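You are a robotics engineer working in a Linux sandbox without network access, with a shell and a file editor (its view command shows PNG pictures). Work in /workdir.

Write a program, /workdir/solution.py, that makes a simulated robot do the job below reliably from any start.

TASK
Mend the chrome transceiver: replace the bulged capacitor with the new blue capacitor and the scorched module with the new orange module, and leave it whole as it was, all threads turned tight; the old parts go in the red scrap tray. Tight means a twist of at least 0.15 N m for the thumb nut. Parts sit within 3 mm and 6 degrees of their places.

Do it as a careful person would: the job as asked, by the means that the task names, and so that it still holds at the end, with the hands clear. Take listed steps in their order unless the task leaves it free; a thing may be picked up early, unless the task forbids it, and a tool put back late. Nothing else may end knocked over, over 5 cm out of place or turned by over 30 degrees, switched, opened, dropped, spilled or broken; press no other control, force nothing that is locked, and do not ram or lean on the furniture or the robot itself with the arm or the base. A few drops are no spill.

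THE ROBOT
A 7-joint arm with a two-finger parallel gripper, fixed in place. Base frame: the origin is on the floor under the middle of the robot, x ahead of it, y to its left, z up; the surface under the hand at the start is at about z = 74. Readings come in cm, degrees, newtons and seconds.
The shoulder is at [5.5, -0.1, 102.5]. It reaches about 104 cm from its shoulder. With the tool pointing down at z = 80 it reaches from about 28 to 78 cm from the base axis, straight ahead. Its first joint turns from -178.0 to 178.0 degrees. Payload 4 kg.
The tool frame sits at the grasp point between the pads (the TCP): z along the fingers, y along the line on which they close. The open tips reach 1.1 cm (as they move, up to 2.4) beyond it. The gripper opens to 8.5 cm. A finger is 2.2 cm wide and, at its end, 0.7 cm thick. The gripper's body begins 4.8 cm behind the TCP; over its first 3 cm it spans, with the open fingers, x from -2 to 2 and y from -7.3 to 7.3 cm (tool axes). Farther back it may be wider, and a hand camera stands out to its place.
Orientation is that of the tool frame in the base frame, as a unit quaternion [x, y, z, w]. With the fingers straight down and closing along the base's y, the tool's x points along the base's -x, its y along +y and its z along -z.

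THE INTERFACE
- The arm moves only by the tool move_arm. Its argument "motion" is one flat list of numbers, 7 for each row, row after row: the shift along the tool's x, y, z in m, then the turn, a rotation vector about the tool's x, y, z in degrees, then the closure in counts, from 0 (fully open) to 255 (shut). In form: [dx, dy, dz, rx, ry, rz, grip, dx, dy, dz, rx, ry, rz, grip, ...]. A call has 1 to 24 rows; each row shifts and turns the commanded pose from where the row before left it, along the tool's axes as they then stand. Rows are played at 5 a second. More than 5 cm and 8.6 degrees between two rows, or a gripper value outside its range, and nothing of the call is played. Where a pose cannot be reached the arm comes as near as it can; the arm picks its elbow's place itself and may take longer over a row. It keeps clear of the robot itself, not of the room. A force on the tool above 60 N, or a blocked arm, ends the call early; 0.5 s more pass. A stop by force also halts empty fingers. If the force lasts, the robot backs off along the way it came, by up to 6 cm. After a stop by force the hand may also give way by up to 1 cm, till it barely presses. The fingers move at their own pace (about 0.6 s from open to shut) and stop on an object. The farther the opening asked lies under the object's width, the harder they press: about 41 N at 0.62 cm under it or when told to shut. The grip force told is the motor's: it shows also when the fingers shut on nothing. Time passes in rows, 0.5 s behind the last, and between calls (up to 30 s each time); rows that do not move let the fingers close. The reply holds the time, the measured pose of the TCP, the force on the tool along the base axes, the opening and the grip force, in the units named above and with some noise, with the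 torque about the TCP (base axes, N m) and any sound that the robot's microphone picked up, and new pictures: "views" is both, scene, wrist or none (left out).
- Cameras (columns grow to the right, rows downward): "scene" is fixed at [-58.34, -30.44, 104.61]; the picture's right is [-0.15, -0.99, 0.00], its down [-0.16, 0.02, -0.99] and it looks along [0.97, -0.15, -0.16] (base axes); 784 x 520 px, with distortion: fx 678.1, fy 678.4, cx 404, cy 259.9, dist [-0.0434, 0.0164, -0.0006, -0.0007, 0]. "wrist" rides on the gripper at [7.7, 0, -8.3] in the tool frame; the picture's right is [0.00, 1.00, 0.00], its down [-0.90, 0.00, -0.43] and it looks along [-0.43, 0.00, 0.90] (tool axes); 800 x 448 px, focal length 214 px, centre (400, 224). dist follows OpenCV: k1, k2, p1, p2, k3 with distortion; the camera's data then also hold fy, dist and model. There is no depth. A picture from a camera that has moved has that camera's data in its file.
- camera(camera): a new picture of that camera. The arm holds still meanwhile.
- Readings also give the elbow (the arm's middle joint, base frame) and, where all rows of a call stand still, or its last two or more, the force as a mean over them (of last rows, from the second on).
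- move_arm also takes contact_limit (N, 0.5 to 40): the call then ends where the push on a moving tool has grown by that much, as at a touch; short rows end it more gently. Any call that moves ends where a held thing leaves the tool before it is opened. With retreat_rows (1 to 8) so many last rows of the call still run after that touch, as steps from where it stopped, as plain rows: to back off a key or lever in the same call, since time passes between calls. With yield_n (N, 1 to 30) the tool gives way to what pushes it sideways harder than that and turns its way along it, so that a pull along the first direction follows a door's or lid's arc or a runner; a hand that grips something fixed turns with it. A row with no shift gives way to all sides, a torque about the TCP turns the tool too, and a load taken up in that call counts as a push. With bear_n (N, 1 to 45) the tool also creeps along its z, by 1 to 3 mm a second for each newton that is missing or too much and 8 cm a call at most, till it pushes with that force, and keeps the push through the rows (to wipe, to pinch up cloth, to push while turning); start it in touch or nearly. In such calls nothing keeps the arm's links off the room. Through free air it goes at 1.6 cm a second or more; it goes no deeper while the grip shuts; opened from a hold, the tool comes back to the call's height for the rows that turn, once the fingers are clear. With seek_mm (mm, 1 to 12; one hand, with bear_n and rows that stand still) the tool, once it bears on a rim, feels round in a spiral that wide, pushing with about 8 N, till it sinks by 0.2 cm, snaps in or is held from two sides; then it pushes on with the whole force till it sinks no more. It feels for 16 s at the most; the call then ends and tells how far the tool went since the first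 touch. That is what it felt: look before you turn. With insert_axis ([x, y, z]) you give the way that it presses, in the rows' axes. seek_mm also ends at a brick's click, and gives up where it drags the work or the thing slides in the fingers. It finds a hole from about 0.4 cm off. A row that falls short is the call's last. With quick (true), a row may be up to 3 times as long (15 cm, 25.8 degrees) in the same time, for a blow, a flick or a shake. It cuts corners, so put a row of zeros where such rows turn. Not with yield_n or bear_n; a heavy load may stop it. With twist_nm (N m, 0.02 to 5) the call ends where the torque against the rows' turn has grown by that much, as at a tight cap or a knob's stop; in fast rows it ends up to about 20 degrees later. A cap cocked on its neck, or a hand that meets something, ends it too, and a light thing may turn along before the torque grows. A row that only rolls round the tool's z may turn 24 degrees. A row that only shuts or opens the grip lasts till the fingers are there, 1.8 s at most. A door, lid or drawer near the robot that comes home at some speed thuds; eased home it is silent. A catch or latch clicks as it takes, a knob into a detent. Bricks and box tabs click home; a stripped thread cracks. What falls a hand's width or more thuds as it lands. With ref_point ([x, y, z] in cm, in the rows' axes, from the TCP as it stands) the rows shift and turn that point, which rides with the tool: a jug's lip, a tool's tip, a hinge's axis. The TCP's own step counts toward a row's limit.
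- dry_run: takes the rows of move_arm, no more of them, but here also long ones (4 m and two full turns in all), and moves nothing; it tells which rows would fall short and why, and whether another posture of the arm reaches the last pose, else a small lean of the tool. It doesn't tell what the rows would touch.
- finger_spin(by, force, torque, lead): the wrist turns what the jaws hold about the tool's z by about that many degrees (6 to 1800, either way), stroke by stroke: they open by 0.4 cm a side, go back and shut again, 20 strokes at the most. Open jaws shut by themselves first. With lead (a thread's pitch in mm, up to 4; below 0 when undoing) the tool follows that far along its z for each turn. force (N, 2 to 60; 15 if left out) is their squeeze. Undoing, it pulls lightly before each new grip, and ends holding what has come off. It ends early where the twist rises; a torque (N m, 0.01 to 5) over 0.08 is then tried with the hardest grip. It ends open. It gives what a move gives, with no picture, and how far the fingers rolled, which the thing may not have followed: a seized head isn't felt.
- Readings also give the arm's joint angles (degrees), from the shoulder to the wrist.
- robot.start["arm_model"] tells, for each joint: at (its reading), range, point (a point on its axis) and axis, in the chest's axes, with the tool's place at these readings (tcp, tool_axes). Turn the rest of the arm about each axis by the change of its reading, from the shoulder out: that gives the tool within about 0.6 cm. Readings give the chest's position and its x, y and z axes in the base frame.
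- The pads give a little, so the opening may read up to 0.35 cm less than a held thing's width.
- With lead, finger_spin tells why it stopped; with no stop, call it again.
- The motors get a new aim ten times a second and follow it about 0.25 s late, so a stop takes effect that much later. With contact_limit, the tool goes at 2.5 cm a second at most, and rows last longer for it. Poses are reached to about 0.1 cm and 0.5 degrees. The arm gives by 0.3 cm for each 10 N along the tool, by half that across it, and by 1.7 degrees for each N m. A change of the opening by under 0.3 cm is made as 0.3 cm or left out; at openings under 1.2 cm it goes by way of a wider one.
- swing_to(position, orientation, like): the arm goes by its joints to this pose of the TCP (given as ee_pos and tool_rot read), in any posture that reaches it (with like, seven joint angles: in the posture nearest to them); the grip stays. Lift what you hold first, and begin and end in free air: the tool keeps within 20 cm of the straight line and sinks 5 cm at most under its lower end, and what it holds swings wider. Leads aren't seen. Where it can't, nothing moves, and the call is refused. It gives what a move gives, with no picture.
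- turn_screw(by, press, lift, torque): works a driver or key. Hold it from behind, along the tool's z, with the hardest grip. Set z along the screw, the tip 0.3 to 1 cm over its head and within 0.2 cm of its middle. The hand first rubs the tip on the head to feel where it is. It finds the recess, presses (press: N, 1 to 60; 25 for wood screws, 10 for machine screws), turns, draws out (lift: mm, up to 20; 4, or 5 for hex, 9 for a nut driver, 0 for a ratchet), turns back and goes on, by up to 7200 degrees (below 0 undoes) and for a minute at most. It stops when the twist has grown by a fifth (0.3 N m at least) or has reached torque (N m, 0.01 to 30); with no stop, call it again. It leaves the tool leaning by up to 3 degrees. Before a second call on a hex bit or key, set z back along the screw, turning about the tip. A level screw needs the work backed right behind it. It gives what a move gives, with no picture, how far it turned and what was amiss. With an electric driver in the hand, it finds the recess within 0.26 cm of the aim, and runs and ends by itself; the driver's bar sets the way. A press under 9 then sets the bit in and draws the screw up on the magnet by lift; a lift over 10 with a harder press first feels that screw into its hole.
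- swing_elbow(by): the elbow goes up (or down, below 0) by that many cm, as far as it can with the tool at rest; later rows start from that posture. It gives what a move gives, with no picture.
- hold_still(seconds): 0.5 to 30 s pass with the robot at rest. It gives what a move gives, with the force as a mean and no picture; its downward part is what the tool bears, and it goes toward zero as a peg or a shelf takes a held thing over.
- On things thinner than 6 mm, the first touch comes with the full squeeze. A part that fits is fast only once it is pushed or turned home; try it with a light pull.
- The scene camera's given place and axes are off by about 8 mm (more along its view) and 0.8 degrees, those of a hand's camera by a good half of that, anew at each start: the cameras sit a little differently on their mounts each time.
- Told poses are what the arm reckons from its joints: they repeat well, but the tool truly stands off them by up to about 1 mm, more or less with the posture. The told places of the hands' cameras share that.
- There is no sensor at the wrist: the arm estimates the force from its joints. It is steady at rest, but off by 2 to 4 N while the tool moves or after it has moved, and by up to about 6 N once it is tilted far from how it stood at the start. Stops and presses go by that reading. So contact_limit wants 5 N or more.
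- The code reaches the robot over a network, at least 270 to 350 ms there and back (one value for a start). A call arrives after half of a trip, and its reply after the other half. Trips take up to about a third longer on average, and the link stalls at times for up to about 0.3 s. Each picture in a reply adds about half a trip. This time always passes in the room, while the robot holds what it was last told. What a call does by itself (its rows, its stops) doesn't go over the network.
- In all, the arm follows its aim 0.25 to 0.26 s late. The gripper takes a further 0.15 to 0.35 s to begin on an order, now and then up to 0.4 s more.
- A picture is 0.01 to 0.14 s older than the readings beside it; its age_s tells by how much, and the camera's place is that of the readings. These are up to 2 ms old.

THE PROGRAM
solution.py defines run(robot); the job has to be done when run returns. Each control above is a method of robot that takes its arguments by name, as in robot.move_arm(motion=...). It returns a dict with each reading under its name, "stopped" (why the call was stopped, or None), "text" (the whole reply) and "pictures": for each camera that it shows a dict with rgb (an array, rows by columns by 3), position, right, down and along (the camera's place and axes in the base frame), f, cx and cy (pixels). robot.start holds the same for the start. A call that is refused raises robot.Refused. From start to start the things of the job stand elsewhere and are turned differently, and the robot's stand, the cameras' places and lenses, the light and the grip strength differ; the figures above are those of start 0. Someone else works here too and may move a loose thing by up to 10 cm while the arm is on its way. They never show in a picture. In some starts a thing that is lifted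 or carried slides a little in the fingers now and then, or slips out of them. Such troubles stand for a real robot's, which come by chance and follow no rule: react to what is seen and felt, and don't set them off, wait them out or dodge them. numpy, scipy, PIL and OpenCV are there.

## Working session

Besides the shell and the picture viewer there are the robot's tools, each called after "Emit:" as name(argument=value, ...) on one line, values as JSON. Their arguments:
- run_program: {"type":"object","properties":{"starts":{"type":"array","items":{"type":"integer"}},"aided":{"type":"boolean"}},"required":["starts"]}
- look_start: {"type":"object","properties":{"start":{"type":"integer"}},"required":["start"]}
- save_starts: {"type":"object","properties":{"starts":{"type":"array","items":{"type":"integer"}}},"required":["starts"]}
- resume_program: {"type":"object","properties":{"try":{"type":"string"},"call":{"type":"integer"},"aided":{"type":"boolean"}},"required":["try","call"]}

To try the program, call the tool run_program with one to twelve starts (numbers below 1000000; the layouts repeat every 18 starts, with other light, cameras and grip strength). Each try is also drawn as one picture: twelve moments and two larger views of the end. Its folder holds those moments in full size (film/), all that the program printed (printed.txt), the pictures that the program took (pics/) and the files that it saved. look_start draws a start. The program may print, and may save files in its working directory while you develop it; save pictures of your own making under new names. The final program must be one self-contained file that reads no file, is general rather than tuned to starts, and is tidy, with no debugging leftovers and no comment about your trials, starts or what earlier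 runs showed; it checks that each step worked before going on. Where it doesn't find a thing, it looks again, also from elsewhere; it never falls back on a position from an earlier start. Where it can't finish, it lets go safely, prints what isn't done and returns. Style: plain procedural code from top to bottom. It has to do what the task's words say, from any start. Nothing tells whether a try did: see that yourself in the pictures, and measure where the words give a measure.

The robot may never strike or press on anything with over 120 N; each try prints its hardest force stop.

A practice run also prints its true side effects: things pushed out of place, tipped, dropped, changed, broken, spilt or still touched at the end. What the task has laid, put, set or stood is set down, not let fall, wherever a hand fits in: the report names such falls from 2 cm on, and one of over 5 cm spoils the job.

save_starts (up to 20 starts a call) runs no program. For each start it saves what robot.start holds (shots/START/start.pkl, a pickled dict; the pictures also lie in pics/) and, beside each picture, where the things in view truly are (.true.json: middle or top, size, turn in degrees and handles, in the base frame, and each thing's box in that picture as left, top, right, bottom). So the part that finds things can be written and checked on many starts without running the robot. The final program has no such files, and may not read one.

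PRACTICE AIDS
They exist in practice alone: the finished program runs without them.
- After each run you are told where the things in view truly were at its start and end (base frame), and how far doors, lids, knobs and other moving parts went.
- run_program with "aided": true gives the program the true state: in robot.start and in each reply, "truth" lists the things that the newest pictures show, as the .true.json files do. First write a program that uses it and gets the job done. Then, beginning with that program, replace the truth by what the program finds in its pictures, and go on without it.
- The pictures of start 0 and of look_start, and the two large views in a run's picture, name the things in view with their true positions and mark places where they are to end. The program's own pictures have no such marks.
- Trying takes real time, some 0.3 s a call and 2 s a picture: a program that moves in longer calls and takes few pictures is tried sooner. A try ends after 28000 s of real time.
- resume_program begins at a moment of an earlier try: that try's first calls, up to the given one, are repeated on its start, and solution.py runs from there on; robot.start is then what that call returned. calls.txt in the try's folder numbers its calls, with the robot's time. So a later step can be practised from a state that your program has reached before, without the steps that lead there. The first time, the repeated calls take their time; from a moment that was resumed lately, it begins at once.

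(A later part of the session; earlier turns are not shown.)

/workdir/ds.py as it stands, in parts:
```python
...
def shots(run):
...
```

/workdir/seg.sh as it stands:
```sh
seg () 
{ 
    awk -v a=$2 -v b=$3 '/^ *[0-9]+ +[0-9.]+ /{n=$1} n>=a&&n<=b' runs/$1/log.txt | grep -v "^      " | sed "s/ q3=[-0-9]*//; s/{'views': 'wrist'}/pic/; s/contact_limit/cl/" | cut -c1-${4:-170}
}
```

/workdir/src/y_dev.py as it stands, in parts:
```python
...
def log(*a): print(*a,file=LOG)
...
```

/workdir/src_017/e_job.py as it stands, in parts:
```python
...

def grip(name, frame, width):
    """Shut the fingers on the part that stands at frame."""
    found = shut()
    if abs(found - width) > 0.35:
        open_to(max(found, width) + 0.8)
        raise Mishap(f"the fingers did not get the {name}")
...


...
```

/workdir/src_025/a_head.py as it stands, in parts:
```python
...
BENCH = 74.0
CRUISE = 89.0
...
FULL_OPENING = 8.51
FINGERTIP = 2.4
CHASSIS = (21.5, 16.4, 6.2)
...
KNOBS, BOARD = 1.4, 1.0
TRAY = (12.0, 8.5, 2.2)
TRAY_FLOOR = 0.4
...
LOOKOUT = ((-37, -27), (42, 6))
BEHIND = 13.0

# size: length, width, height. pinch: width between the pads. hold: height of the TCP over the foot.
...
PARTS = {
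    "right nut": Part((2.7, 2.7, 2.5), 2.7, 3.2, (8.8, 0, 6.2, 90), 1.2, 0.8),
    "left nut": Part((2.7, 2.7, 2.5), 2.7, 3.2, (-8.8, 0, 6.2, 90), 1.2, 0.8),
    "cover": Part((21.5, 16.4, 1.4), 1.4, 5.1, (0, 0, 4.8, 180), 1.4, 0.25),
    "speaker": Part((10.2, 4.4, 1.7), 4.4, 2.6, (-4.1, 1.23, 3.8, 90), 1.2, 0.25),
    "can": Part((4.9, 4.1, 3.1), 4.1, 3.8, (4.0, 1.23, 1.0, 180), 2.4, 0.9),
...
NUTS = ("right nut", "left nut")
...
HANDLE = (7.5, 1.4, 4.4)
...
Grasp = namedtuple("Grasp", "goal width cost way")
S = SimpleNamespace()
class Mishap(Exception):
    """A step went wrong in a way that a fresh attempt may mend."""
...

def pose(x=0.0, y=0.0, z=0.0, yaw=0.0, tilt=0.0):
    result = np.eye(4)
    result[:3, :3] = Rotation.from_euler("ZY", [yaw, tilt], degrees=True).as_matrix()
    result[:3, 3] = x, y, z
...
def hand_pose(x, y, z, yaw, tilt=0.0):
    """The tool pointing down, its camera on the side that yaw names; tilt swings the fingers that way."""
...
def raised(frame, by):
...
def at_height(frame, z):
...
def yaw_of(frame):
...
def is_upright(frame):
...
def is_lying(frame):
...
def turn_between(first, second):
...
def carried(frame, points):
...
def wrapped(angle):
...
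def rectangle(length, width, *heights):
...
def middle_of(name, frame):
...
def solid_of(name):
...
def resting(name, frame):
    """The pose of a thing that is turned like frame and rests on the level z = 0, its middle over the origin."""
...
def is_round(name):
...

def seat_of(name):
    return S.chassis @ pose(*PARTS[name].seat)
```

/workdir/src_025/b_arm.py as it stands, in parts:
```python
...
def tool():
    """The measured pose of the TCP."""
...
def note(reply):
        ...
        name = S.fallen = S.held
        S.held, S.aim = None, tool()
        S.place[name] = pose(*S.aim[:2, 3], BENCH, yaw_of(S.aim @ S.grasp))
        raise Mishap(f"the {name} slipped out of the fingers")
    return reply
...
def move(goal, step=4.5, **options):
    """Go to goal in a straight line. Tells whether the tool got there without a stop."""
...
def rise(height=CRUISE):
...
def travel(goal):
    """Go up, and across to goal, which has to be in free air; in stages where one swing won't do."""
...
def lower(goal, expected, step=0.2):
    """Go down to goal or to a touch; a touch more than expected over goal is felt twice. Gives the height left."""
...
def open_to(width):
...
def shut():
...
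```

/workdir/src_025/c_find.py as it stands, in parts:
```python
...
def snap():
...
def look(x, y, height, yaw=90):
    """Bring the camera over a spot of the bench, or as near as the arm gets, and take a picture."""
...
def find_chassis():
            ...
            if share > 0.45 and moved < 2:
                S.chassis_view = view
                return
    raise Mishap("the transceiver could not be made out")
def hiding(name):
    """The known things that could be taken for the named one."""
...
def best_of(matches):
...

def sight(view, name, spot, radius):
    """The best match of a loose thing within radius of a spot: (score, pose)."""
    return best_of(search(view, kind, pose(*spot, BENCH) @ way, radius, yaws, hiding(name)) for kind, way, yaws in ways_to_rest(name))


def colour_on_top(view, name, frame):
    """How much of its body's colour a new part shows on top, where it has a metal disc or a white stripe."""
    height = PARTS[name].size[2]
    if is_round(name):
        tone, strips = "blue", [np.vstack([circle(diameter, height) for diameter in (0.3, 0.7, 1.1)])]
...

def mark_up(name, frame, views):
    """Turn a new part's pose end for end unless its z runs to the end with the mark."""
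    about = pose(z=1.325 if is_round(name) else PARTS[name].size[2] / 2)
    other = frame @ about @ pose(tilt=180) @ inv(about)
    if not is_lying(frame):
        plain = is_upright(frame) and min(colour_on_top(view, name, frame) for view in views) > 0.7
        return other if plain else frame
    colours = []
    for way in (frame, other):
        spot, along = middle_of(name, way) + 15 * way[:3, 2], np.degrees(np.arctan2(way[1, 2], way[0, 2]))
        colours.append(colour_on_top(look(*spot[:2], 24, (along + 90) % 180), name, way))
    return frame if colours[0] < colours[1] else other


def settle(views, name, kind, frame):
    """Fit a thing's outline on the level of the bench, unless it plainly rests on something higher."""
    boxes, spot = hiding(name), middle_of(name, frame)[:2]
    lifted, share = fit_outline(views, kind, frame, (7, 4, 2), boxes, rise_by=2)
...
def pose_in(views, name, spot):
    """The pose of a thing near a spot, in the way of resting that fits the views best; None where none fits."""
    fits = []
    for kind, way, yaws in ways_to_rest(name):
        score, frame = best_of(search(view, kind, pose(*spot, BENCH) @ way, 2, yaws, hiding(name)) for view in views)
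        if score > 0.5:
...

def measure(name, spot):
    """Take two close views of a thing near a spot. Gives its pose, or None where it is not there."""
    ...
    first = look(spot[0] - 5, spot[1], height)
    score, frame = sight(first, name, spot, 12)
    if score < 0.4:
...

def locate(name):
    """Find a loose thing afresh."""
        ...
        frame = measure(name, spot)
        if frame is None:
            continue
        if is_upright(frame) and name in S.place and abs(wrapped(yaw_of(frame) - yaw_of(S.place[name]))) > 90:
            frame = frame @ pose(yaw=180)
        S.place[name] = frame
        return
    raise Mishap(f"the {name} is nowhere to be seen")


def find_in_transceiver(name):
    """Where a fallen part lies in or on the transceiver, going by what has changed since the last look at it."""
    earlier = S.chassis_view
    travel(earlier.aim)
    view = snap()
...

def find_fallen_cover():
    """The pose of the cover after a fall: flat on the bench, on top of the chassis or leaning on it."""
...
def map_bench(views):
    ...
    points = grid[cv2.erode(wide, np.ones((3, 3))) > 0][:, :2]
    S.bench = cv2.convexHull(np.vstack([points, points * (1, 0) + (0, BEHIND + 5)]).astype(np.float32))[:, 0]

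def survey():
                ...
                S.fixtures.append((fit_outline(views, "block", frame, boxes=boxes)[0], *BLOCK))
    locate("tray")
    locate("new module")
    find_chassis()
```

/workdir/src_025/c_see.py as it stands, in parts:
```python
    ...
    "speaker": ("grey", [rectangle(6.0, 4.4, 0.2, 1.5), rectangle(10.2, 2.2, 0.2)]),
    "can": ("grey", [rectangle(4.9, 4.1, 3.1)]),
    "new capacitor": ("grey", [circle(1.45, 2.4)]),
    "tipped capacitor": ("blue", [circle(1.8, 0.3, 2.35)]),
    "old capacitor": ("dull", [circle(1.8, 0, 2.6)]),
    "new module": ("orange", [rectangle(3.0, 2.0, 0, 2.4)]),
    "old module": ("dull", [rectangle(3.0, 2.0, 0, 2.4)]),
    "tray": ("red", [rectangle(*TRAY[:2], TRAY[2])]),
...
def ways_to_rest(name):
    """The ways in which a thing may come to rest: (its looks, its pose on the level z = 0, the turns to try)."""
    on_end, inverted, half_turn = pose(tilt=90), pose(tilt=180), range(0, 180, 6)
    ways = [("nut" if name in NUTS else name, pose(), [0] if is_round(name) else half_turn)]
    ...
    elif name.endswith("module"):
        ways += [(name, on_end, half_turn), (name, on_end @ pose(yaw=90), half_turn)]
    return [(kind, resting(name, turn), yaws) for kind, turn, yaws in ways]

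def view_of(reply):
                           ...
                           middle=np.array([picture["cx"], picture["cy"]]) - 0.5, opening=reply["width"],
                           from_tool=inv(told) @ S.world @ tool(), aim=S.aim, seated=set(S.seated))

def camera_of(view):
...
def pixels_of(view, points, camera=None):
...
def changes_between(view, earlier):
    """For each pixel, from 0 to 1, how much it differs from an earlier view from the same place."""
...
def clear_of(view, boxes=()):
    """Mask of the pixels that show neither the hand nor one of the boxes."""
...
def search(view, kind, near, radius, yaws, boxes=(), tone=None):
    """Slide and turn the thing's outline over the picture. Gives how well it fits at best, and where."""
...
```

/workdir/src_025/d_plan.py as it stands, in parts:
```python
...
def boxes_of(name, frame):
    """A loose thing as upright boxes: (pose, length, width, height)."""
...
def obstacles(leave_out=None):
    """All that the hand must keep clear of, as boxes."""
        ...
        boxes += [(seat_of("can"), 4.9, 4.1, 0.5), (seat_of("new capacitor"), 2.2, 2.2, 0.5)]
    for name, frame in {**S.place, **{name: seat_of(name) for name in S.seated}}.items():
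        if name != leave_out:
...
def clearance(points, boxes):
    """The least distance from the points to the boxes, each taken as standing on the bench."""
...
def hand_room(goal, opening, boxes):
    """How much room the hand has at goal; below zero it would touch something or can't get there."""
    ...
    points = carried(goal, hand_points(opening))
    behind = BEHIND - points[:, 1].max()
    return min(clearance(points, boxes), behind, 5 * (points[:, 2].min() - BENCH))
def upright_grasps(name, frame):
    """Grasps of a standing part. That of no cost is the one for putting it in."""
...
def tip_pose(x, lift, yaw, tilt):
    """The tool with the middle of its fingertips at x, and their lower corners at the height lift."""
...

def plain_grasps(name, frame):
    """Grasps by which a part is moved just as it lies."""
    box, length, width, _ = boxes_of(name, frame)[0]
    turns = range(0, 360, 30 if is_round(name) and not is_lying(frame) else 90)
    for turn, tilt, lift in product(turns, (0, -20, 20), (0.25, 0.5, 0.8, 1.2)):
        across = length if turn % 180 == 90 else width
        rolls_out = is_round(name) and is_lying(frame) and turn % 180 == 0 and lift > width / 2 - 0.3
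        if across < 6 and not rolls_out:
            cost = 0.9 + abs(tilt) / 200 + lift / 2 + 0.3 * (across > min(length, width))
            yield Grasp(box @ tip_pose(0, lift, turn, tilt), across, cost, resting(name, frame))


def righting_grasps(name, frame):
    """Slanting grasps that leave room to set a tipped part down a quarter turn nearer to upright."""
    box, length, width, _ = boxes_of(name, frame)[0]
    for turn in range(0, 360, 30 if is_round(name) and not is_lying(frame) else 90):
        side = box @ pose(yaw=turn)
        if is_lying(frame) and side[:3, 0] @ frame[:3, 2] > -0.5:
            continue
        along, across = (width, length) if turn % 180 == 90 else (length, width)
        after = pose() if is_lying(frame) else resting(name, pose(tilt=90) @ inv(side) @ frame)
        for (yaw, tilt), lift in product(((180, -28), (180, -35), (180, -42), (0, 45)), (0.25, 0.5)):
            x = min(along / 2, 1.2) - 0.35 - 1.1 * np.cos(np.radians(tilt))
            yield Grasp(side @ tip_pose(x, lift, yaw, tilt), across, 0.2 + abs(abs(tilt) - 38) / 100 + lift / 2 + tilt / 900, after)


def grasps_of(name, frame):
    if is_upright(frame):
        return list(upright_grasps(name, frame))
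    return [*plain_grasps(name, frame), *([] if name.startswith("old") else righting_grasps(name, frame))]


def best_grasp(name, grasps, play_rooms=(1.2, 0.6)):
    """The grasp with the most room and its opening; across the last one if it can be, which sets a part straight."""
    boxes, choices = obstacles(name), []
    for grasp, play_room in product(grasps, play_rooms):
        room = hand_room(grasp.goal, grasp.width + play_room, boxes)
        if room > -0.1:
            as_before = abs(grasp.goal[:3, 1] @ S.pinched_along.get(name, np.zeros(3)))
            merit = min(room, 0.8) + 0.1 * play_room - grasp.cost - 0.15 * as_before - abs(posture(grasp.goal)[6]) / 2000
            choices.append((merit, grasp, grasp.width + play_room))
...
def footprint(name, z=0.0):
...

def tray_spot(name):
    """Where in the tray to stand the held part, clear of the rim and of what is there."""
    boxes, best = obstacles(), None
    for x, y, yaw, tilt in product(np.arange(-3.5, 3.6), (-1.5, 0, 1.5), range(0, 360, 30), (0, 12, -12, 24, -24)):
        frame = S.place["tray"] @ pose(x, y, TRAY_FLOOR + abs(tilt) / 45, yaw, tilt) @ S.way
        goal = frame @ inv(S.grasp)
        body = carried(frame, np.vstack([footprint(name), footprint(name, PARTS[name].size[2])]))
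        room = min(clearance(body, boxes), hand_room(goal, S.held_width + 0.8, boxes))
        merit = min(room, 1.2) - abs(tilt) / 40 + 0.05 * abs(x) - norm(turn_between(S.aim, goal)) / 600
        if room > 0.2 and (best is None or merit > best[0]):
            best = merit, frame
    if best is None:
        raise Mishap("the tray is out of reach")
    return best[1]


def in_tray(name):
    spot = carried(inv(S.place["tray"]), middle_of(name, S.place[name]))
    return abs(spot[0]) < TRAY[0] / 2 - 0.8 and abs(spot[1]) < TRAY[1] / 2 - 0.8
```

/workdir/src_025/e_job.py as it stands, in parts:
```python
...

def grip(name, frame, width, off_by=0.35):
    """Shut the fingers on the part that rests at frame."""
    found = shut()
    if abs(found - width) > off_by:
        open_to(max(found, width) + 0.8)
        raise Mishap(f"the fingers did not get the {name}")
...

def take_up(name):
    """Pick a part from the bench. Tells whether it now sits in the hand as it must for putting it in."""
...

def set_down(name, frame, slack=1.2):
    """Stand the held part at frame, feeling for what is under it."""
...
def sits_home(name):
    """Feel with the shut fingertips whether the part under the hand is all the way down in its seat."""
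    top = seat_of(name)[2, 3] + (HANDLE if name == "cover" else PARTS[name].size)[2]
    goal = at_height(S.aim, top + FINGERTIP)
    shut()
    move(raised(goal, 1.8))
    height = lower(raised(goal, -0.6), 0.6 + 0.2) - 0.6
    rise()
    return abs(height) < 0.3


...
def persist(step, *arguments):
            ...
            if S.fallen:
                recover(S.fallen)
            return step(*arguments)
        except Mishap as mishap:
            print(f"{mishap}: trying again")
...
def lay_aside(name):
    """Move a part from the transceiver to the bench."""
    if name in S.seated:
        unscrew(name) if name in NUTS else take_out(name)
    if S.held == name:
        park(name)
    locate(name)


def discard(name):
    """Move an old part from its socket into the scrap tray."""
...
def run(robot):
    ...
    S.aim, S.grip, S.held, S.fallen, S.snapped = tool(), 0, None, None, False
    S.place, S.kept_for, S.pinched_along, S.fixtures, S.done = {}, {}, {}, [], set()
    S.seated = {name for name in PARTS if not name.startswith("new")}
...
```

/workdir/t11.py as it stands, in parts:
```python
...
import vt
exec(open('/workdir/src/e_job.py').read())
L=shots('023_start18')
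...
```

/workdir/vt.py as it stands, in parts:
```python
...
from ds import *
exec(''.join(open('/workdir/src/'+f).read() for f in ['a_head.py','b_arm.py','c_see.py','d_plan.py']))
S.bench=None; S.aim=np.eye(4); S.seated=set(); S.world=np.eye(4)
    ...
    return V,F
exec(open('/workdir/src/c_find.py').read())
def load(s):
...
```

```bash
cd /workdir && . seg.sh && for f in $(grep -l "slipped" runs/0{1[4-9],2[0-5]}*/log.txt); do r=$(basename $(dirname $f)); echo "== $r"; grep -B7 -m1 "^!!.*slipped" $f | grep -E "^ *[0-9]+ +[0-9.]+ |^!!" | sed "s/ q3=[-0-9]*//; s/{'views': 'wrist'}/pic/" | cut -c1-170 | tail -4; done; seg 025_start15 227 262 130 | grep -E "locate|>>|!!"; seg 025_start1 144 162 130 | grep -E "locate|>>|!!"
```

```text
== 017_start1
 370 1210.4 move_ -26.00   0.18  79.07 y 180 l  0 w2.60 F[-1 -1  2] {'contact_limit': 6} 
 371 1212.0 move_ -25.99   0.18  79.08 y 180 l  0 w1.39 F[-2 -1  1]  
 372 1213.4 move_ -25.96   0.18  88.99 y 180 l  0 w0.00 F[-2 -1  1]  STOP
!! take_up the cover slipped out of the fingers
== 023_start18
 305 1144.1 move_  18.97 -15.82  88.97 y   0 l  0 w2.02 F[ 0  0 -1]  
 306 1145.4 move_  19.01 -15.83  88.97 y   0 l  0 w2.02 F[ 1  0 -2] pic 
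 307 1153.7 swing   4.79   0.62  88.97 y 173 l  0 w0.00 F[ 1  0 -1]  STOP heard: thud stopped: the held thing left the tool; the commanded pose is now the measured one
!! snap_in the new module slipped out of the fingers
== 024_start13
 386 1355.6 move_ -25.99   0.08  79.09 y 180 l  0 w2.60 F[ 1 -1  2] {'contact_limit': 6} 
 387 1357.0 move_ -26.01   0.08  79.09 y 180 l  0 w1.40 F[1 0 1]  
 388 1358.5 move_ -26.04   0.03  89.07 y 180 l  0 w0.00 F[ 0 -1 -2]  STOP
!! take_up the cover slipped out of the fingers
== 024_start18
 285 1131.2 move_  13.05 -16.01  88.99 y   0 l  0 w2.02 F[ 2  2 -1]  
 286 1132.5 move_  13.03 -15.97  89.00 y   0 l  0 w2.02 F[0 1 0] pic 
 287 1139.4 swing   7.03  -2.43  89.11 y 138 l  0 w0.00 F[1 1 0]  STOP stopped: the held thing left the tool; the commanded pose is now the measured one
!! snap_in the new module slipped out of the fingers
== 025_start1
 142  722.4 swing -26.06  -0.04  88.93 y 180 l  0 w1.39 F[ 0  0 -1]  
 143  723.6 move_ -26.04   0.04  82.62 y 180 l  0 w1.39 F[-1  0  0]  
 144  726.7 move_ -26.03   0.01  80.76 y 180 l  0 w0.00 F[-2  0  2] {'contact_limit': 6} STOP
!! park the cover slipped out of the fingers
== 025_start15
 225  963.3 move_  -4.09   1.18  89.05 y-180 l  0 w1.80 F[0 0 0]  
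 226  964.5 move_  -4.08   1.19  88.98 y-180 l  0 w1.80 F[0 0 0] pic 
 227  967.0 swing  -0.06   1.10  89.02 y 160 l  1 w0.00 F[-1  0  1]  STOP heard: thud stopped: the held thing left the tool; the commanded pose is now the measured one
!! discard the old capacitor slipped out of the fingers
!! discard the old capacitor slipped out of the fingers
>> recover old capacitor
>> fish_out old capacitor
   locate-in old capacitor -0.79 0.93 75.00 yaw -0.1 err -0.24 -0.12 0.05 dyaw 26.9 tilt 0/0
>> discard old capacitor
!! park the cover slipped out of the fingers
!! lay_aside the cover slipped out of the fingers
>> recover cover
>> fish_out cover
   locate-in cover -26.01 0.08 73.99 yaw 179.7 err -0.15 0.01 -0.01 dyaw -0.4 tilt 0/0
>> lay_aside cover
>> park cover
>> free_spot cover
```

```bash
cd /workdir && cat exp.py; cat > t13.py <<'EOF'
from vt import *
import sys,re
ims=[]
for r,name,k in [(5,'can',0),(12,'speaker',0),(14,'speaker',0),(21,'speaker',0),(25,'speaker',0),(17,'old module',0),(20,'new module',0),(22,'old capacitor',0)]:
    r='026_start%d'%r; n=0
    for l in open(f'runs/{r}/log.txt'):
        m=re.match(r' *(\d+) +([\d.]+) ',l)
        if m: n=int(m.group(1))
        if l.startswith('!! DROP '+name): print(r,n,l.strip()); break
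    L=[s for s in shots(r) if s['call']>n][:12]; best=None
    for s in L:
        v=load(s); T,t=truth_of(s['truth'],name)
        if t is None: continue
        c=carried(inv(S.world),np.array(t['centre'])); d=norm(camera_of(v)[:2,3]-c[:2])
        if best is None or d<best[0]-2: best=d,s,c,t
    d,s,c,t=best; v=load(s); print('   ',s['call'],c,'tilt',t['tilt'],t['foot_top_z'])
    x,y=pixels_of(v,c).astype(int); im=np.pad(cv2.imread(s['file']),((200,200),(200,200),(0,0)))[y+120:y+280,x+110:x+290]
    ims.append(cv2.resize((255*(im/255)**0.8).astype(np.uint8),None,fx=2,fy=2,interpolation=cv2.INTER_CUBIC))
grid(ims,4)
EOF
python t13.py
```

```text
# exp.py run call body.py : dev build + restored state + body
import sys,pickle,subprocess,numpy as np,base64,zlib
from ds import *
r,call,body=sys.argv[1],int(sys.argv[2]),sys.argv[3]
s=[s for s in shots(r) if s['call']==call][0]
st=dict(s['state']); st['bare']=np.load(f'runs/{r}/bare.npy')
subprocess.run(['./build.sh'])
open('solution.py','a').write(f'''

import base64,zlib
STATE=pickle.loads(zlib.decompress(base64.b64decode({base64.b64encode(zlib.compress(pickle.dumps(st)))!r})))
{open(body).read()}
def _run(robot):
    for k,x in STATE.items(): setattr(S,k,x)
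    S.robot,S.reply=robot,robot.start; S.lifted=id(S.grasp)
    body()
''')
026_start5 195 !! DROP can set_down share 0.20 4.61 -2.04 89.00 yaw -0.0
    199 [ 3.84 -3.45 77.1 ] tilt 90 [75.0, 79.1]
026_start12 361 !! DROP speaker insert share 0.96 -4.49 0.57 89.00 yaw 0.2
    365 [-4.1   3.93 77.2 ] tilt 90 [75.0, 79.4]
026_start14 161 !! DROP speaker set_down share 0.02 -4.25 0.86 89.00 yaw -89.9
    165 [-6.52 -1.5  77.2 ] tilt 90 [75.0, 79.4]
026_start21 161 !! DROP speaker set_down share 0.65 -12.51 -8.08 89.00 yaw -90.0
    173 [-11.14  -9.46  76.2 ] tilt 90 [74.0, 78.4]
026_start25 176 !! DROP speaker set_down share 0.74 -10.66 -10.74 89.00 yaw -90.0
    184 [-12.54  -6.38  76.2 ] tilt 90 [74.0, 78.4]
026_start17 292 !! DROP old module set_down share 0.98 23.07 1.10 89.00 yaw -90.0
    298 [30.92  7.73 75.3 ] tilt 99 [74.0, 76.6]
026_start20 398 !! DROP new module snap_in share 0.31 -14.62 -9.25 89.00 yaw -0.1
    402 [-16.33 -10.71  75.5 ] tilt 90 [74.0, 77.0]
026_start22 206 !! DROP old capacitor set_down share 0.05 26.14 -1.97 89.00 yaw -90.0
    218 [24.77 -4.48 75.3 ] tilt 149 [73.7, 77.0]
```

View /workdir/v/a.png

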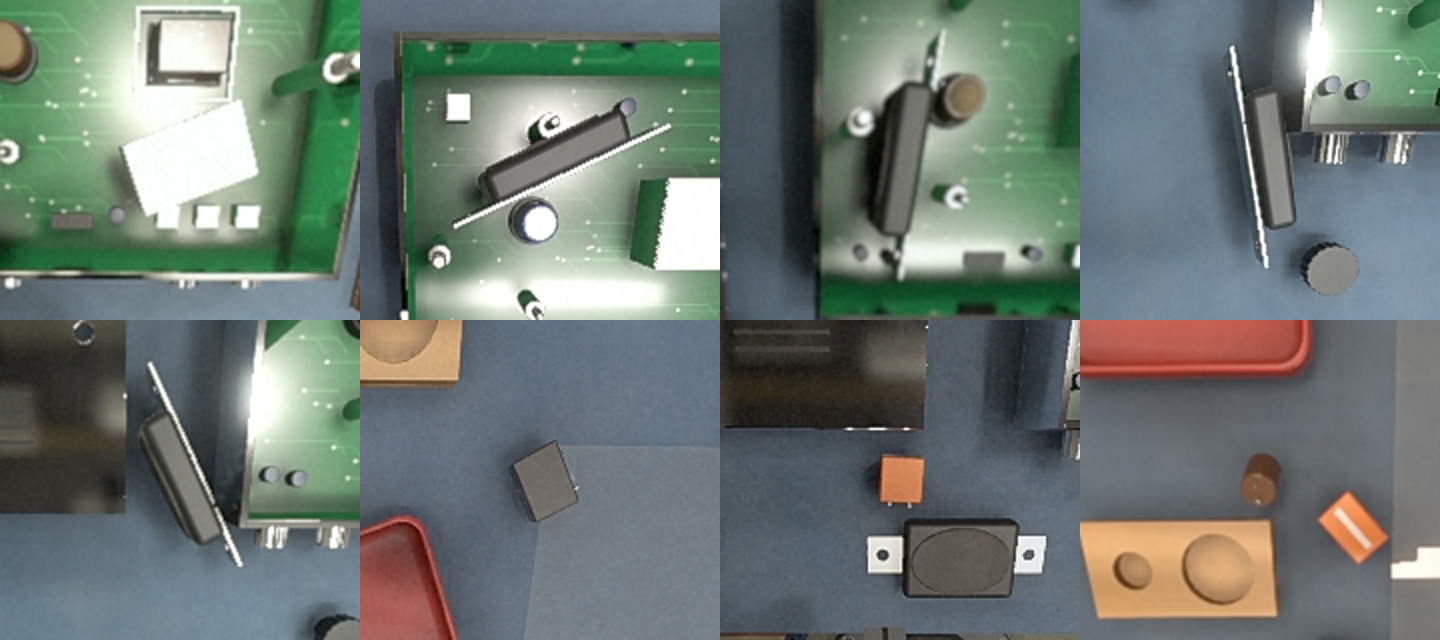

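```bash
cd /workdir && . seg.sh && seg 026_start20 398 424 120 | grep -v "swing\|pic\|>>"| head -24; echo; seg 026_start22 206 330 130 | grep -E "locate|!!|inhand|>> fish" | head -40; python - <<'EOF'
from vt import *
import glob
for k in range(18):
    r=[os.path.basename(p) for p in glob.glob(f'runs/02[3-6]_start{k}')+glob.glob(f'runs/02[3-6]_start{k+18}')]
    for s in [s for q in r for s in shots(q)[8:]]:
        t=[t for t in s['truth'] if 'leaflet' in t['name']]
        if t: S.world=s['world']; t=t[0]; print(k,carried(inv(S.world),np.array(t['centre'])).round(0),t['size'],round(wrapped(t['yaw']-yaw_of(S.world))),end='; '); break
EOF
```

```text
!! DROP new module snap_in share 0.31 -14.62 -9.25 89.00 yaw -0.1
 399 1357.3 move_ -12.45  -8.10  88.99 y 180 l  7 w4.09 F[ 0 -1  0]   heard: thud
 400 1359.7 move_ -12.45  -8.09  88.99 y 180 l  7 w0.00 F[0 0 1]  
!! snap_in the new module slipped out of the fingers
!! install the new module slipped out of the fingers
   locate new module -15.42 -10.58 75.50 yaw -2.6 moved 4.8 err -0.29 0.18 -0.00 dyaw 7.6 tilt 90/90
   chassis 0.01 -0.02 74.00 yaw -0.1 moved 0.03 err -0.10 -0.00 -0.00 dyaw 0.1 tilt 0/0
   locate new module -14.97 -10.57 75.50 yaw -3.0 moved 0.4 err 0.16 0.20 -0.00 dyaw 7.2 tilt 90/90
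 419 1403.1 move_ -31.50 -16.53  89.02 y  87 l  6 w3.60 F[0 0 0]  
 421 1406.7 move_ -16.16 -10.50  80.11 y  87 l  0 w3.60 F[-1  0  0]  
 422 1409.3 move_ -16.14 -10.55  76.60 y  87 l  0 w3.60 F[-1  2  0] {'cl': 6} 
 423 1410.8 move_ -16.15 -10.55  76.64 y  87 l  0 w1.99 F[0 2 0]  
 424 1412.2 move_ -16.15 -10.55  76.64 y  87 l  0 w3.29 F[0 2 0]  
!! take_up the fingers did not get the new module
!! install the fingers did not get the new module

!! DROP old capacitor set_down share 0.05 26.14 -1.97 89.00 yaw -90.0
!! discard the old capacitor slipped out of the fingers
>> fish_out old capacitor
   locate-in old capacitor -4.10 1.20 75.00 yaw -179.9 err -28.94 5.75 1.05 dyaw 0.0 tilt 149/0
!! fish_out the old capacitor slipped out of the fingers
!! recover the old capacitor slipped out of the fingers
>> fish_out old capacitor
   locate-in old capacitor -10.00 -0.33 75.00 yaw 0.1 err -34.77 4.30 1.05 dyaw 1.0 tilt 149/0
!! fish_out the fingers did not get the old capacitor
!! recover the fingers did not get the old capacitor
>> fish_out old capacitor
   locate-in old capacitor -10.00 -0.23 75.00 yaw 0.1 err -34.77 4.40 1.05 dyaw 1.0 tilt 149/0
!! fish_out the old capacitor slipped out of the fingers
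!! recover the old capacitor slipped out of the fingers
>> fish_out old capacitor
   locate-in old capacitor -11.25 6.77 75.90 yaw 90.1 err -36.02 12.74 0.60 dyaw 1.0 tilt 149/90
!! fish_out the hand has no room to take the old capacitor
!! recover the hand has no room to take the old capacitor
0 [-3. 26. 87.] [42.0, 19.3, 26.5] -17; 1 [-4. 24. 87.] [42.0, 19.3, 26.5] -4; 2 [-7. 28. 87.] [42.0, 19.3, 26.5] -3; 3 [ 6. 26. 87.] [42.0, 19.3, 26.5] 4; 4 [-10.  27.  87.] [42.0, 19.3, 26.5] 12; 5 [ 8. 31. 87.] [42.0, 19.3, 26.5] -5; 6 [-5. 29. 87.] [42.0, 19.3, 26.5] 8; 7 [-9. 23. 87.] [42.0, 19.3, 26.5] -9; 8 [ 6. 27. 87.] [42.0, 19.3, 26.5] 6; 9 [-12.  24.  87.] [42.0, 19.3, 26.5] 4; 10 [-6. 28. 87.] [42.0, 19.3, 26.5] 2; 11 [-7. 27. 87.] [42.0, 19.3, 26.5] 11; 12 [10. 27. 87.] [42.0, 19.3, 26.5] 2; 13 [ 47. -69.  87.] [42.0, 19.3, 26.5] -126; 14 [ 8. 28. 87.] [42.0, 19.3, 26.5] -2; 15 [-12.  24.  87.] [42.0, 19.3, 26.5] -10; 16 [ 8. 28. 87.] [42.0, 19.3, 26.5] -1; 17 [-14.  23.  87.] [42.0, 19.3, 26.5] 8; 
```

```bash
cd /workdir && grep -A34 "DROP old capacitor" runs/026_start22/log.txt | grep -E "search|fit" | cut -c1-90 | head -12; echo; grep -A60 "DROP can" runs/026_start5/log.txt | grep -E "locate|!!" | head -3;  . seg.sh; seg 026_start5 195 352 130 | grep -E "locate|!!|inhand|>> fish" | head -24; seg 026_start26 1 700 130 | grep -A300 "DROP old mod" | grep -E "locate|!!|inhand|>> fish" | head -12
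```

```text
      search old capacitor 0.60 24.34 -3.58 74.00 yaw -0.0 t0
      search old capacitor 0.71 16.29 12.22 74.90 yaw -0.0 t90
      search old capacitor 0.43 16.84 12.22 74.00 yaw -0.0 t0
      search old capacitor 0.46 17.34 12.22 74.00 yaw -0.0 t0
      search old capacitor 0.47 16.09 12.42 74.90 yaw -0.0 t90
      search old capacitor 0.50 16.29 12.42 74.90 yaw -0.0 t90
      fit old capacitor 0.39 16.50 12.78 74.60 yaw 0.6 t90
      fit old capacitor 0.32 16.49 12.71 74.90 yaw 0.7 t90
      search old capacitor 0.59 24.34 -3.98 74.00 yaw -0.0 t0
      search old capacitor 0.71 25.69 -5.38 74.90 yaw 126.0 t90
      search old capacitor 0.59 24.39 -3.99 74.00 yaw -0.0 t0
      search old capacitor 0.61 25.09 -3.99 74.00 yaw -0.0 t0

!! DROP can set_down share 0.20 4.61 -2.04 89.00 yaw -0.0
!! park the can slipped out of the fingers
!! lay_aside the can slipped out of the fingers
!! DROP can set_down share 0.20 4.61 -2.04 89.00 yaw -0.0
!! park the can slipped out of the fingers
!! lay_aside the can slipped out of the fingers
>> fish_out can
   locate-in can 4.50 -1.62 75.00 yaw 90.0 err 0.67 1.83 -0.55 dyaw -20.9 tilt 90/0
!! fish_out the fingers came down on something
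!! recover the fingers came down on something
>> fish_out can
   locate-in can 4.50 -1.62 75.00 yaw 90.0 err 0.67 1.83 -0.55 dyaw -20.9 tilt 90/0
!! fish_out the fingers came down on something
!! recover the fingers came down on something
>> fish_out can
   locate-in can 4.50 -1.62 75.00 yaw 90.0 err 0.67 1.69 -0.55 dyaw -20.9 tilt 90/0
!! fish_out the fingers came down on something
!! recover the fingers came down on something
>> fish_out can
   locate-in can 4.20 -2.12 75.00 yaw 6.0 err 0.37 1.19 -0.55 dyaw -14.9 tilt 90/0
   inhand lifted can [-1.2  -0.01 -1.01] tilt 91/0 dyaw -0.8 w 4.92
!! lay_aside the can is nowhere to be seen
!! lay_aside the can is nowhere to be seen
!! lay_aside the can is nowhere to be seen
!! DROP old module set_down share 0.96 17.62 5.12 89.00 yaw -90.0
!! discard the old module slipped out of the fingers
>> fish_out old module
   locate-in old module 4.00 1.22 75.00 yaw -179.9 err -10.44 -3.98 0.30 dyaw -23.0 tilt 90/0
!! fish_out the fingers did not get the old module
!! recover the fingers did not get the old module
   locate old module 13.74 3.92 75.50 yaw 60.5 moved 3.8 err -0.11 -0.23 -0.40 dyaw 37.4 tilt 90/90
   locate tray 19.02 4.69 74.00 yaw 155.9 moved 0.0 err -0.09 -0.08 -0.00 dyaw -0.2 tilt 0/0
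   locate new module 23.01 -15.55 74.00 yaw -129.2 moved 0.0 err -0.09 0.04 -0.00 dyaw -0.3 tilt 0/0
   inhand lifted new module [ 0.12 -0.    0.03] tilt 0/0 dyaw -0.3 w 2.0
   inhand hover new module [ 0.06  0.12 -0.04] tilt 0/0 dyaw 0.1 w 2.0
   inhand felt new module [0.07 0.02 0.  ] tilt 0/0 dyaw 0.1 w 2.0
```

```bash
cd /workdir && . seg.sh && seg 026_start22 236 250 130 | grep -v "swing\|pic\|>>" | head -12; python - <<'EOF'
from sub import *
sub('a_head.py',
('''def seat_of(name):
    return S.chassis @ pose(*PARTS[name].seat)
''','''def turned_over(name, frame, turn):
    """The pose of a thing that is turned in its own axes, and rests on the same spot and level as before."""
    level = carried(frame, solid_of(name))[:, 2].min()
    return pose(*middle_of(name, frame)[:2], level) @ resting(name, frame @ turn)


def seat_of(name):
    return S.chassis @ pose(*PARTS[name].seat)


def places():
    return {**S.place, **{name: seat_of(name) for name in S.seated}}
'''),
('''def pose(x=0.0, y=0.0, z=0.0, yaw=0.0, tilt=0.0):
    result = np.eye(4)
    result[:3, :3] = Rotation.from_euler("ZY", [yaw, tilt], degrees=True).as_matrix()''',
'''def pose(x=0.0, y=0.0, z=0.0, yaw=0.0, tilt=0.0, roll=0.0):
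    result = np.eye(4)
    result[:3, :3] = Rotation.from_euler("ZYX", [yaw, tilt, roll], degrees=True).as_matrix()'''),
('''BEHIND = 13.0
''','''BEHIND, BEHIND_SLOPE = 11.5, 0.3
'''))
sub('b_arm.py',('''        S.held, S.aim = None, tool()
''','''        S.held, S.aim = None, tool()
        S.tumbled.add(name)
'''))
sub('c_see.py',
('''    "can": ("grey", [rectangle(4.9, 4.1, 3.1)]),
''','''    "tipped speaker": ("grey", [rectangle(6.0, 4.4, 0.2, 1.6), rectangle(10.2, 2.2, 0, 0.2)]),
    "can": ("grey", [rectangle(4.9, 4.1, 3.1)]),
    "can on end": ("grey", [rectangle(0, 4.1, 0, 3.1) - (2.45, 0, 0)]),
    "can on side": ("grey", [rectangle(4.9, 0, 0, 3.1) + (0, 2.05, 0)]),
'''),
('"new module": ("orange", [rectangle(3.0, 2.0, 0, 2.4)])','"new module": ("orange", [rectangle(3.0, 2.0, 0.3, 2.4)])'),
('"old module": ("dull", [rectangle(3.0, 2.0, 0, 2.4)])','"old module": ("dull", [rectangle(3.0, 2.0, 0.3, 2.4)])'),
('on_end, inverted, half_turn = pose(tilt=90), pose(tilt=180), range(0, 180, 6)','on_end, on_side, inverted, half_turn = pose(tilt=90), pose(roll=90), pose(tilt=180), range(0, 180, 6)'),
('''        ways += [(name, on_end, half_turn), (name, on_end @ pose(yaw=90), half_turn)]
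''','''        ways += [(name, on_end, half_turn), (name, on_side, half_turn)]
    elif name == "can":
        ways += [("can on end", on_end, half_turn), ("can on side", on_side, half_turn)]
    elif name == "speaker":
        ways += [("tipped speaker", turn, half_turn) for turn in (on_side, pose(yaw=180) @ on_side)]
'''),
(', aim=S.aim, seated=set(S.seated))',', aim=S.aim)'))
sub('c_find.py',
('''                S.chassis_view = view
''','''                S.earlier = view, places()
'''),
('''def sight(view, name, spot, radius):
    """The best match of a loose thing within radius of a spot: (score, pose)."""
    return best_of(search(view, kind, pose(*spot, BENCH) @ way, radius, yaws, hiding(name)) for kind, way, yaws in ways_to_rest(name))
''','''def sight(view, name, spot, radius):
    """The best match of a loose thing within radius of a spot: (score, pose)."""
    boxes = hiding(name)
    return best_of(search(view, kind, pose(*spot, BENCH) @ way, radius, yaws, boxes) for kind, way, yaws in ways_to_rest(name))


def over_tray(spot):
    return "tray" in S.place and clearance(np.array([[*spot, BENCH]]), [(S.place["tray"], *TRAY)]) < -0.8
'''),
('points * (1, 0) + (0, BEHIND + 5)','points * (1, 0) + (0, BEHIND + 6.5)'),
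('''    fits = []
    for kind, way, yaws in ways_to_rest(name):
        score, frame = best_of(search(view, kind, pose(*spot, BENCH) @ way, 2, yaws, hiding(name)) for view in views)''',
'''    fits, floor = [], pose(*spot, BENCH + TRAY_FLOOR * (name != "tray" and over_tray(spot)))
    for kind, way, yaws in ways_to_rest(name):
        score, frame = best_of(search(view, kind, floor @ way, 2, yaws, hiding(name)) for view in views)'''),
('def measure(name, spot):','def measure(name, spot, radius=12):'),
('score, frame = sight(first, name, spot, 12)','score, frame = sight(first, name, spot, radius)'),
('''        if frame is None:
            continue
        if is_upright(frame) and name in S.place and abs(wrapped(yaw_of(frame) - yaw_of(S.place[name]))) > 90:
            frame = frame @ pose(yaw=180)
        S.place[name] = frame
        return
''','''        if frame is not None:
            return remember(name, frame)
'''),
('''def locate(name):''','''def remember(name, frame):
    """Note a thing's pose: of those that look alike, the one that is nearest to the last."""
    turns = [pose(), pose(yaw=180)] + (name == "can") * [pose(tilt=180), pose(roll=180)]
    last = S.place.get(name, frame)
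    S.place[name] = min((turned_over(name, frame, turn) for turn in turns), key=lambda way: norm(turn_between(way, last)))


def locate(name):'''))
between('c_find.py','def mark_up','def settle','''def mark_up(name, frame, views):
    """Of the poses of a new part that have this outline, the one whose z runs to the side with the mark."""
    if is_upright(frame) and min(colour_on_top(view, name, frame) for view in views) < 0.2:
        return frame
    choices = []
    for roll in range(0, 360, 180 if is_round(name) else 90):
        way, colour = turned_over(name, frame, pose(roll=roll)), 0.45
        if is_upright(way):
            colour = min(colour_on_top(view, name, way) for view in views)
        elif is_lying(way):
            spot, along = middle_of(name, way) + 15 * way[:3, 2], np.degrees(np.arctan2(way[1, 2], way[0, 2]))
            colour = colour_on_top(look(*spot[:2], 24, (along + 90) % 180), name, way)
        choices.append((-colour, way))
    return best_of(choices)[1]


''')
between('c_find.py','def find_in_transceiver','def find_fallen_cover','''def find_change(name):
    """The rough pose of a fallen part, by what has changed since the last look at the transceiver; or None."""
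    earlier, place = S.earlier
    travel(earlier.aim)
    view = snap()
    changed, outside = changes_between(view, earlier) * clear_of(earlier), clear_of(view, [(S.chassis, *CHASSIS)])
    view.tones = {"inside": changed * (1 - outside), "outside": changed * outside}
    regions = [("inside", raised(S.chassis, CHASSIS[2] if "cover" in S.seated else BOARD), 10), ("outside", S.place[name], 18)]
    score, frame = best_of(search(view, kind, floor @ way, radius, yaws, boxes_of(name, place[name]), region)
                           for (region, floor, radius), (kind, way, yaws) in product(regions, ways_to_rest(name)))
    return frame if score > 0.35 else None


''')
sub('d_plan.py',
('for name, frame in {**S.place, **{name: seat_of(name) for name in S.seated}}.items():','for name, frame in places().items():'),
('behind = BEHIND - points[:, 1].max()','behind = (BEHIND + BEHIND_SLOPE * (points[:, 2] - BENCH) - points[:, 1]).min()'))
between('d_plan.py','def plain_grasps','def best_grasp','''def plain_grasps(name, frame):
    """Grasps by which a part is moved just as it lies."""
    box, length, width, height = boxes_of(name, frame)[0]
    turns = range(0, 360, 30 if is_round(name) and not is_lying(frame) else 90)
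    shifts = (0, 1, -1) if length > 4 else (0,)
    for turn, tilt, shift, lift in product(turns, (0, -20, 20), shifts, np.arange(0.25, height - 0.7, 0.3)):
        across = length if turn % 180 == 90 else width
        rolls_out = is_round(name) and is_lying(frame) and turn % 180 == 0 and lift > width / 2 - 0.3
        if across < 6 and not rolls_out:
            cost = 0.9 + abs(tilt) / 200 + abs(shift) / 10 + abs(height - 1.8 - lift) / 2 + 0.3 * (across > min(length, width))
            yield Grasp(box @ pose(yaw=turn) @ tip_pose(shift, lift, 0, tilt), across, cost, resting(name, frame))


def righting_grasps(name, frame):
    """Slanting grasps that leave room to set a tipped part down a quarter turn nearer to upright."""
    box, length, width, height = boxes_of(name, frame)[0]
    for turn in range(0, 360, 30 if is_round(name) and not is_lying(frame) else 90):
        side = box @ pose(yaw=turn)
        if is_lying(frame) and side[:3, 0] @ frame[:3, 2] > -0.5:
            continue
        along, across = (width, length) if turn % 180 == 90 else (length, width)
        after = pose() if is_lying(frame) else resting(name, pose(tilt=90) @ inv(side) @ frame)
        for (yaw, tilt), lift in product(((180, -28), (180, -35), (180, -42), (0, 45)), (0.25, 0.5)):
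            x = min(along / 2, 1.2) - 0.35 - 1.1 * np.cos(np.radians(tilt))
            cost = 0.2 + abs(abs(tilt) - 38) / 100 + lift / 2 + tilt / 900
            yield Grasp(side @ tip_pose(x, lift + max(height - 3, 0), yaw, tilt), across, cost, after)


def toppling_grasps(name, frame):
    """Grasps by which a flat part on its edge is set down leaning so far that it sinks onto its foot."""
    leaning = resting(name, pose(roll=45 * np.sign(frame[2, 1])))
    return [grasp._replace(cost=grasp.cost - 0.7, way=leaning) for grasp in plain_grasps(name, frame)]


def grasps_of(name, frame):
    if is_upright(frame):
        return list(upright_grasps(name, frame))
    if name == "speaker":
        return toppling_grasps(name, frame)
    return [*plain_grasps(name, frame), *([] if name.startswith("old") else righting_grasps(name, frame))]


''')
between('d_plan.py','def tray_spot',None,'''def tray_spot(name):
    """Where in the tray to stand the held part, clear of the rim and of what is there."""
    boxes, best = obstacles(), (-np.inf, None)
    body = np.vstack([footprint(name), footprint(name, PARTS[name].size[2])])
    for tilt, x, y, yaw in product((0, 12, -12, 24, -24), np.arange(-3.5, 3.6), (-1.5, 0, 1.5), range(0, 360, 30)):
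        frame = S.place["tray"] @ pose(x, y, TRAY_FLOOR + abs(tilt) / 45, yaw, tilt) @ S.way
        goal = frame @ inv(S.grasp)
        ease = 0.05 * abs(x) - abs(tilt) / 40 - norm(turn_between(S.aim, goal)) / 600
        if ease + 1.2 > best[0]:
            room = min(clearance(carried(frame, body), boxes), hand_room(goal, S.held_width + 0.8, boxes), 1.2)
            if room > 0.2:
                best = best_of([best, (ease + room, frame)])
    if best[1] is None:
        raise Mishap("the tray is out of reach")
    return best[1]


def in_tray(name):
    return over_tray(middle_of(name, S.place[name])[:2])
''')
between('e_job.py','def take_up','def set_down','''def feel_top(top):
    """Feel with the shut fingertips for the top of what is under the hand. Gives how far over top it lies."""
    goal = at_height(S.aim, top + FINGERTIP)
    shut()
    move(raised(goal, 1.8))
    height = lower(raised(goal, -0.6), 0.6 + 0.2) - 0.6
    rise()
    return height


def check_can():
    """The can looks the same from above either way up, so feel whether it is open on top."""
    frame = S.place["can"]
    travel(at_height(best_grasp("can", upright_grasps("can", frame, square=True))[0].goal, CRUISE))
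    if feel_top(frame[2, 3] + PARTS["can"].size[2]) < -0.4:
        S.place["can"] = turned_over("can", frame, pose(roll=180))


def take_up(name):
    """Pick a part from the bench. Tells whether it now sits in the hand as it must for putting it in."""
    locate(name)
    if name == "can" and name in S.tumbled and is_upright(S.place[name]):
        check_can()
    frame = S.place[name]
    grasp, opening = best_grasp(name, grasps_of(name, frame))
    approach(grasp.goal, opening)
    grip(name, frame, grasp.width)
    S.way = grasp.way
    rise()
    return grasp.cost == 0


def fish_out(name, frame):
    """Pick up a fallen part whose pose is only roughly known, and see that nothing fixed comes with it."""
    if name == "cover":
        grasps = [Grasp(frame @ hand_pose(0, 0, PARTS[name].hold, yaw), PARTS[name].pinch, 0, pose()) for yaw in (0, 180)]
    else:
        grasps = plain_grasps(name, frame)
    grasp, opening = best_grasp(name, grasps, (3.0, 2.0, 1.2, 0.6))
    S.pinched_along[name] = grasp.goal[:3, 1]
    approach(grasp.goal, min(opening, FULL_OPENING), feel_from=8, short_by=1.2)
    grip(name, raised(frame, tool()[2, 3] - grasp.goal[2, 3]), (min(PARTS[name].size), opening))
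    S.way, start = grasp.way, S.aim
    if not move(raised(start, 3), step=0.2, contact_limit=7):
        move(start, step=0.2, contact_limit=7)
        let_go()
        raise Mishap(f"the {name} is caught")
    rise()


def recover(name):
    """Find a part that has fallen, and take it in hand unless it can be measured where it lies."""
    if name == "cover":
        return fish_out(name, find_fallen_cover())
    rough = find_change(name)
    if rough is None:
        try:
            return locate(name)
        except Mishap:
            return fish_out(name, S.earlier[1][name])
    spot = middle_of(name, rough)[:2]
    frame = measure(name, spot, 3) if clearance(np.array([[*spot, BENCH]]), [(S.chassis, *CHASSIS)]) > 0 else None
    return fish_out(name, rough) if frame is None else remember(name, frame)


''')
sub('e_job.py',
('''def grip(name, frame, width, off_by=0.35):
    """Shut the fingers on the part that rests at frame."""
    found = shut()
    if abs(found - width) > off_by:
        open_to(max(found, width) + 0.8)''','''def grip(name, frame, width):
    """Shut the fingers on the part that rests at frame. Its width is a number, or the least and the most."""
    found = shut()
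    if not np.min(width) - 0.35 < found < np.max(width) + 0.35:
        open_to(found + 1.5)'''),
('''    S.place[name] = frame
    let_go()
''','''    S.place[name] = frame
    if name == "speaker" and not is_upright(frame):
        open_to(S.held_width + 1.0)
        move(S.aim @ pose(z=-3), step=0.4)
        S.place[name] = turned_over(name, frame, pose(roll=-45 * np.sign(frame[2, 1])))
        rise()
    else:
        let_go()
'''),
('''    """Feel with the shut fingertips whether the part under the hand is all the way down in its seat."""
    top = seat_of(name)[2, 3] + (HANDLE if name == "cover" else PARTS[name].size)[2]
    goal = at_height(S.aim, top + FINGERTIP)
    shut()
    move(raised(goal, 1.8))
    height = lower(raised(goal, -0.6), 0.6 + 0.2) - 0.6
    rise()
    return abs(height) < 0.3
''','''    """Feel whether the part under the hand is all the way down in its seat."""
    return abs(feel_top(seat_of(name)[2, 3] + (HANDLE if name == "cover" else PARTS[name].size)[2])) < 0.3
'''),
('''                recover(S.fallen)
''','''                recover(S.fallen)
                S.fallen = None
'''),
('''    if name in S.seated:
        take_out(name)
    elif S.held != name and not in_tray(name):
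        take_up(name)
    if S.held == name:
        locate("tray")
        set_down(name, tray_spot(name))
''','''    locate("tray")
    if name in S.seated:
        take_out(name)
    elif S.held != name and (name in S.tumbled or not in_tray(name)):
        S.tumbled.discard(name)
        take_up(name)
    if S.held == name:
        S.tumbled.discard(name)
        set_down(name, tray_spot(name))
'''),
('''        unscrew(name) if name in NUTS else take_out(name)
    for _ in range(6):''','''        unscrew(name) if name in NUTS else take_out(name)
    for _ in range(8):'''),
('S.place, S.kept_for, S.pinched_along, S.fixtures, S.done = {}, {}, {}, [], set()','S.place, S.kept_for, S.pinched_along, S.fixtures, S.tumbled, S.done = {}, {}, {}, [], set(), set()'),
('''    travel(at_height(best_grasp("can", upright_grasps("can", frame, square=True))[0].goal, CRUISE))
''','''    travel(hand_pose(*frame[:2, 3], CRUISE, yaw_of(frame) % 180))
'''))
EOF
grep -n "wrapped\|find_in_transceiver" src/*.py
```

```text
   locate-in old capacitor -4.10 1.20 75.00 yaw -179.9 err -28.94 5.75 1.05 dyaw 0.0 tilt 149/0
 241  968.6 move_  -0.04  -6.84  92.92 y  90 l  6 w4.24 F[ 1  3 -2]  
 243  972.2 move_  -4.07   1.20  85.95 y  60 l  0 w4.24 F[-1  1  0]  
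 244  977.0 move_  -4.07   1.20  77.89 y  60 l  0 w4.24 F[0 0 0] {'cl': 6} 
 245  979.1 move_  -3.94   1.11  77.95 y  60 l  0 w2.39 F[ 2 -1  0]  
 246  981.1 move_  -4.13   1.23  79.86 y  60 l  0 w0.00 F[ 0  1 -1]  STOP
!! fish_out the old capacitor slipped out of the fingers
!! recover the old capacitor slipped out of the fingers
 247  982.5 move_  -4.16   1.30  89.11 y  60 l  0 w0.00 F[ 0  2 -2]  
src/a_head.py:119:def wrapped(angle):
src/y_dev.py:68:_fit_tr,_ffc,_cot=find_in_transceiver,find_fallen_cover,colour_on_top
src/y_dev.py:69:def find_in_transceiver(name):
```

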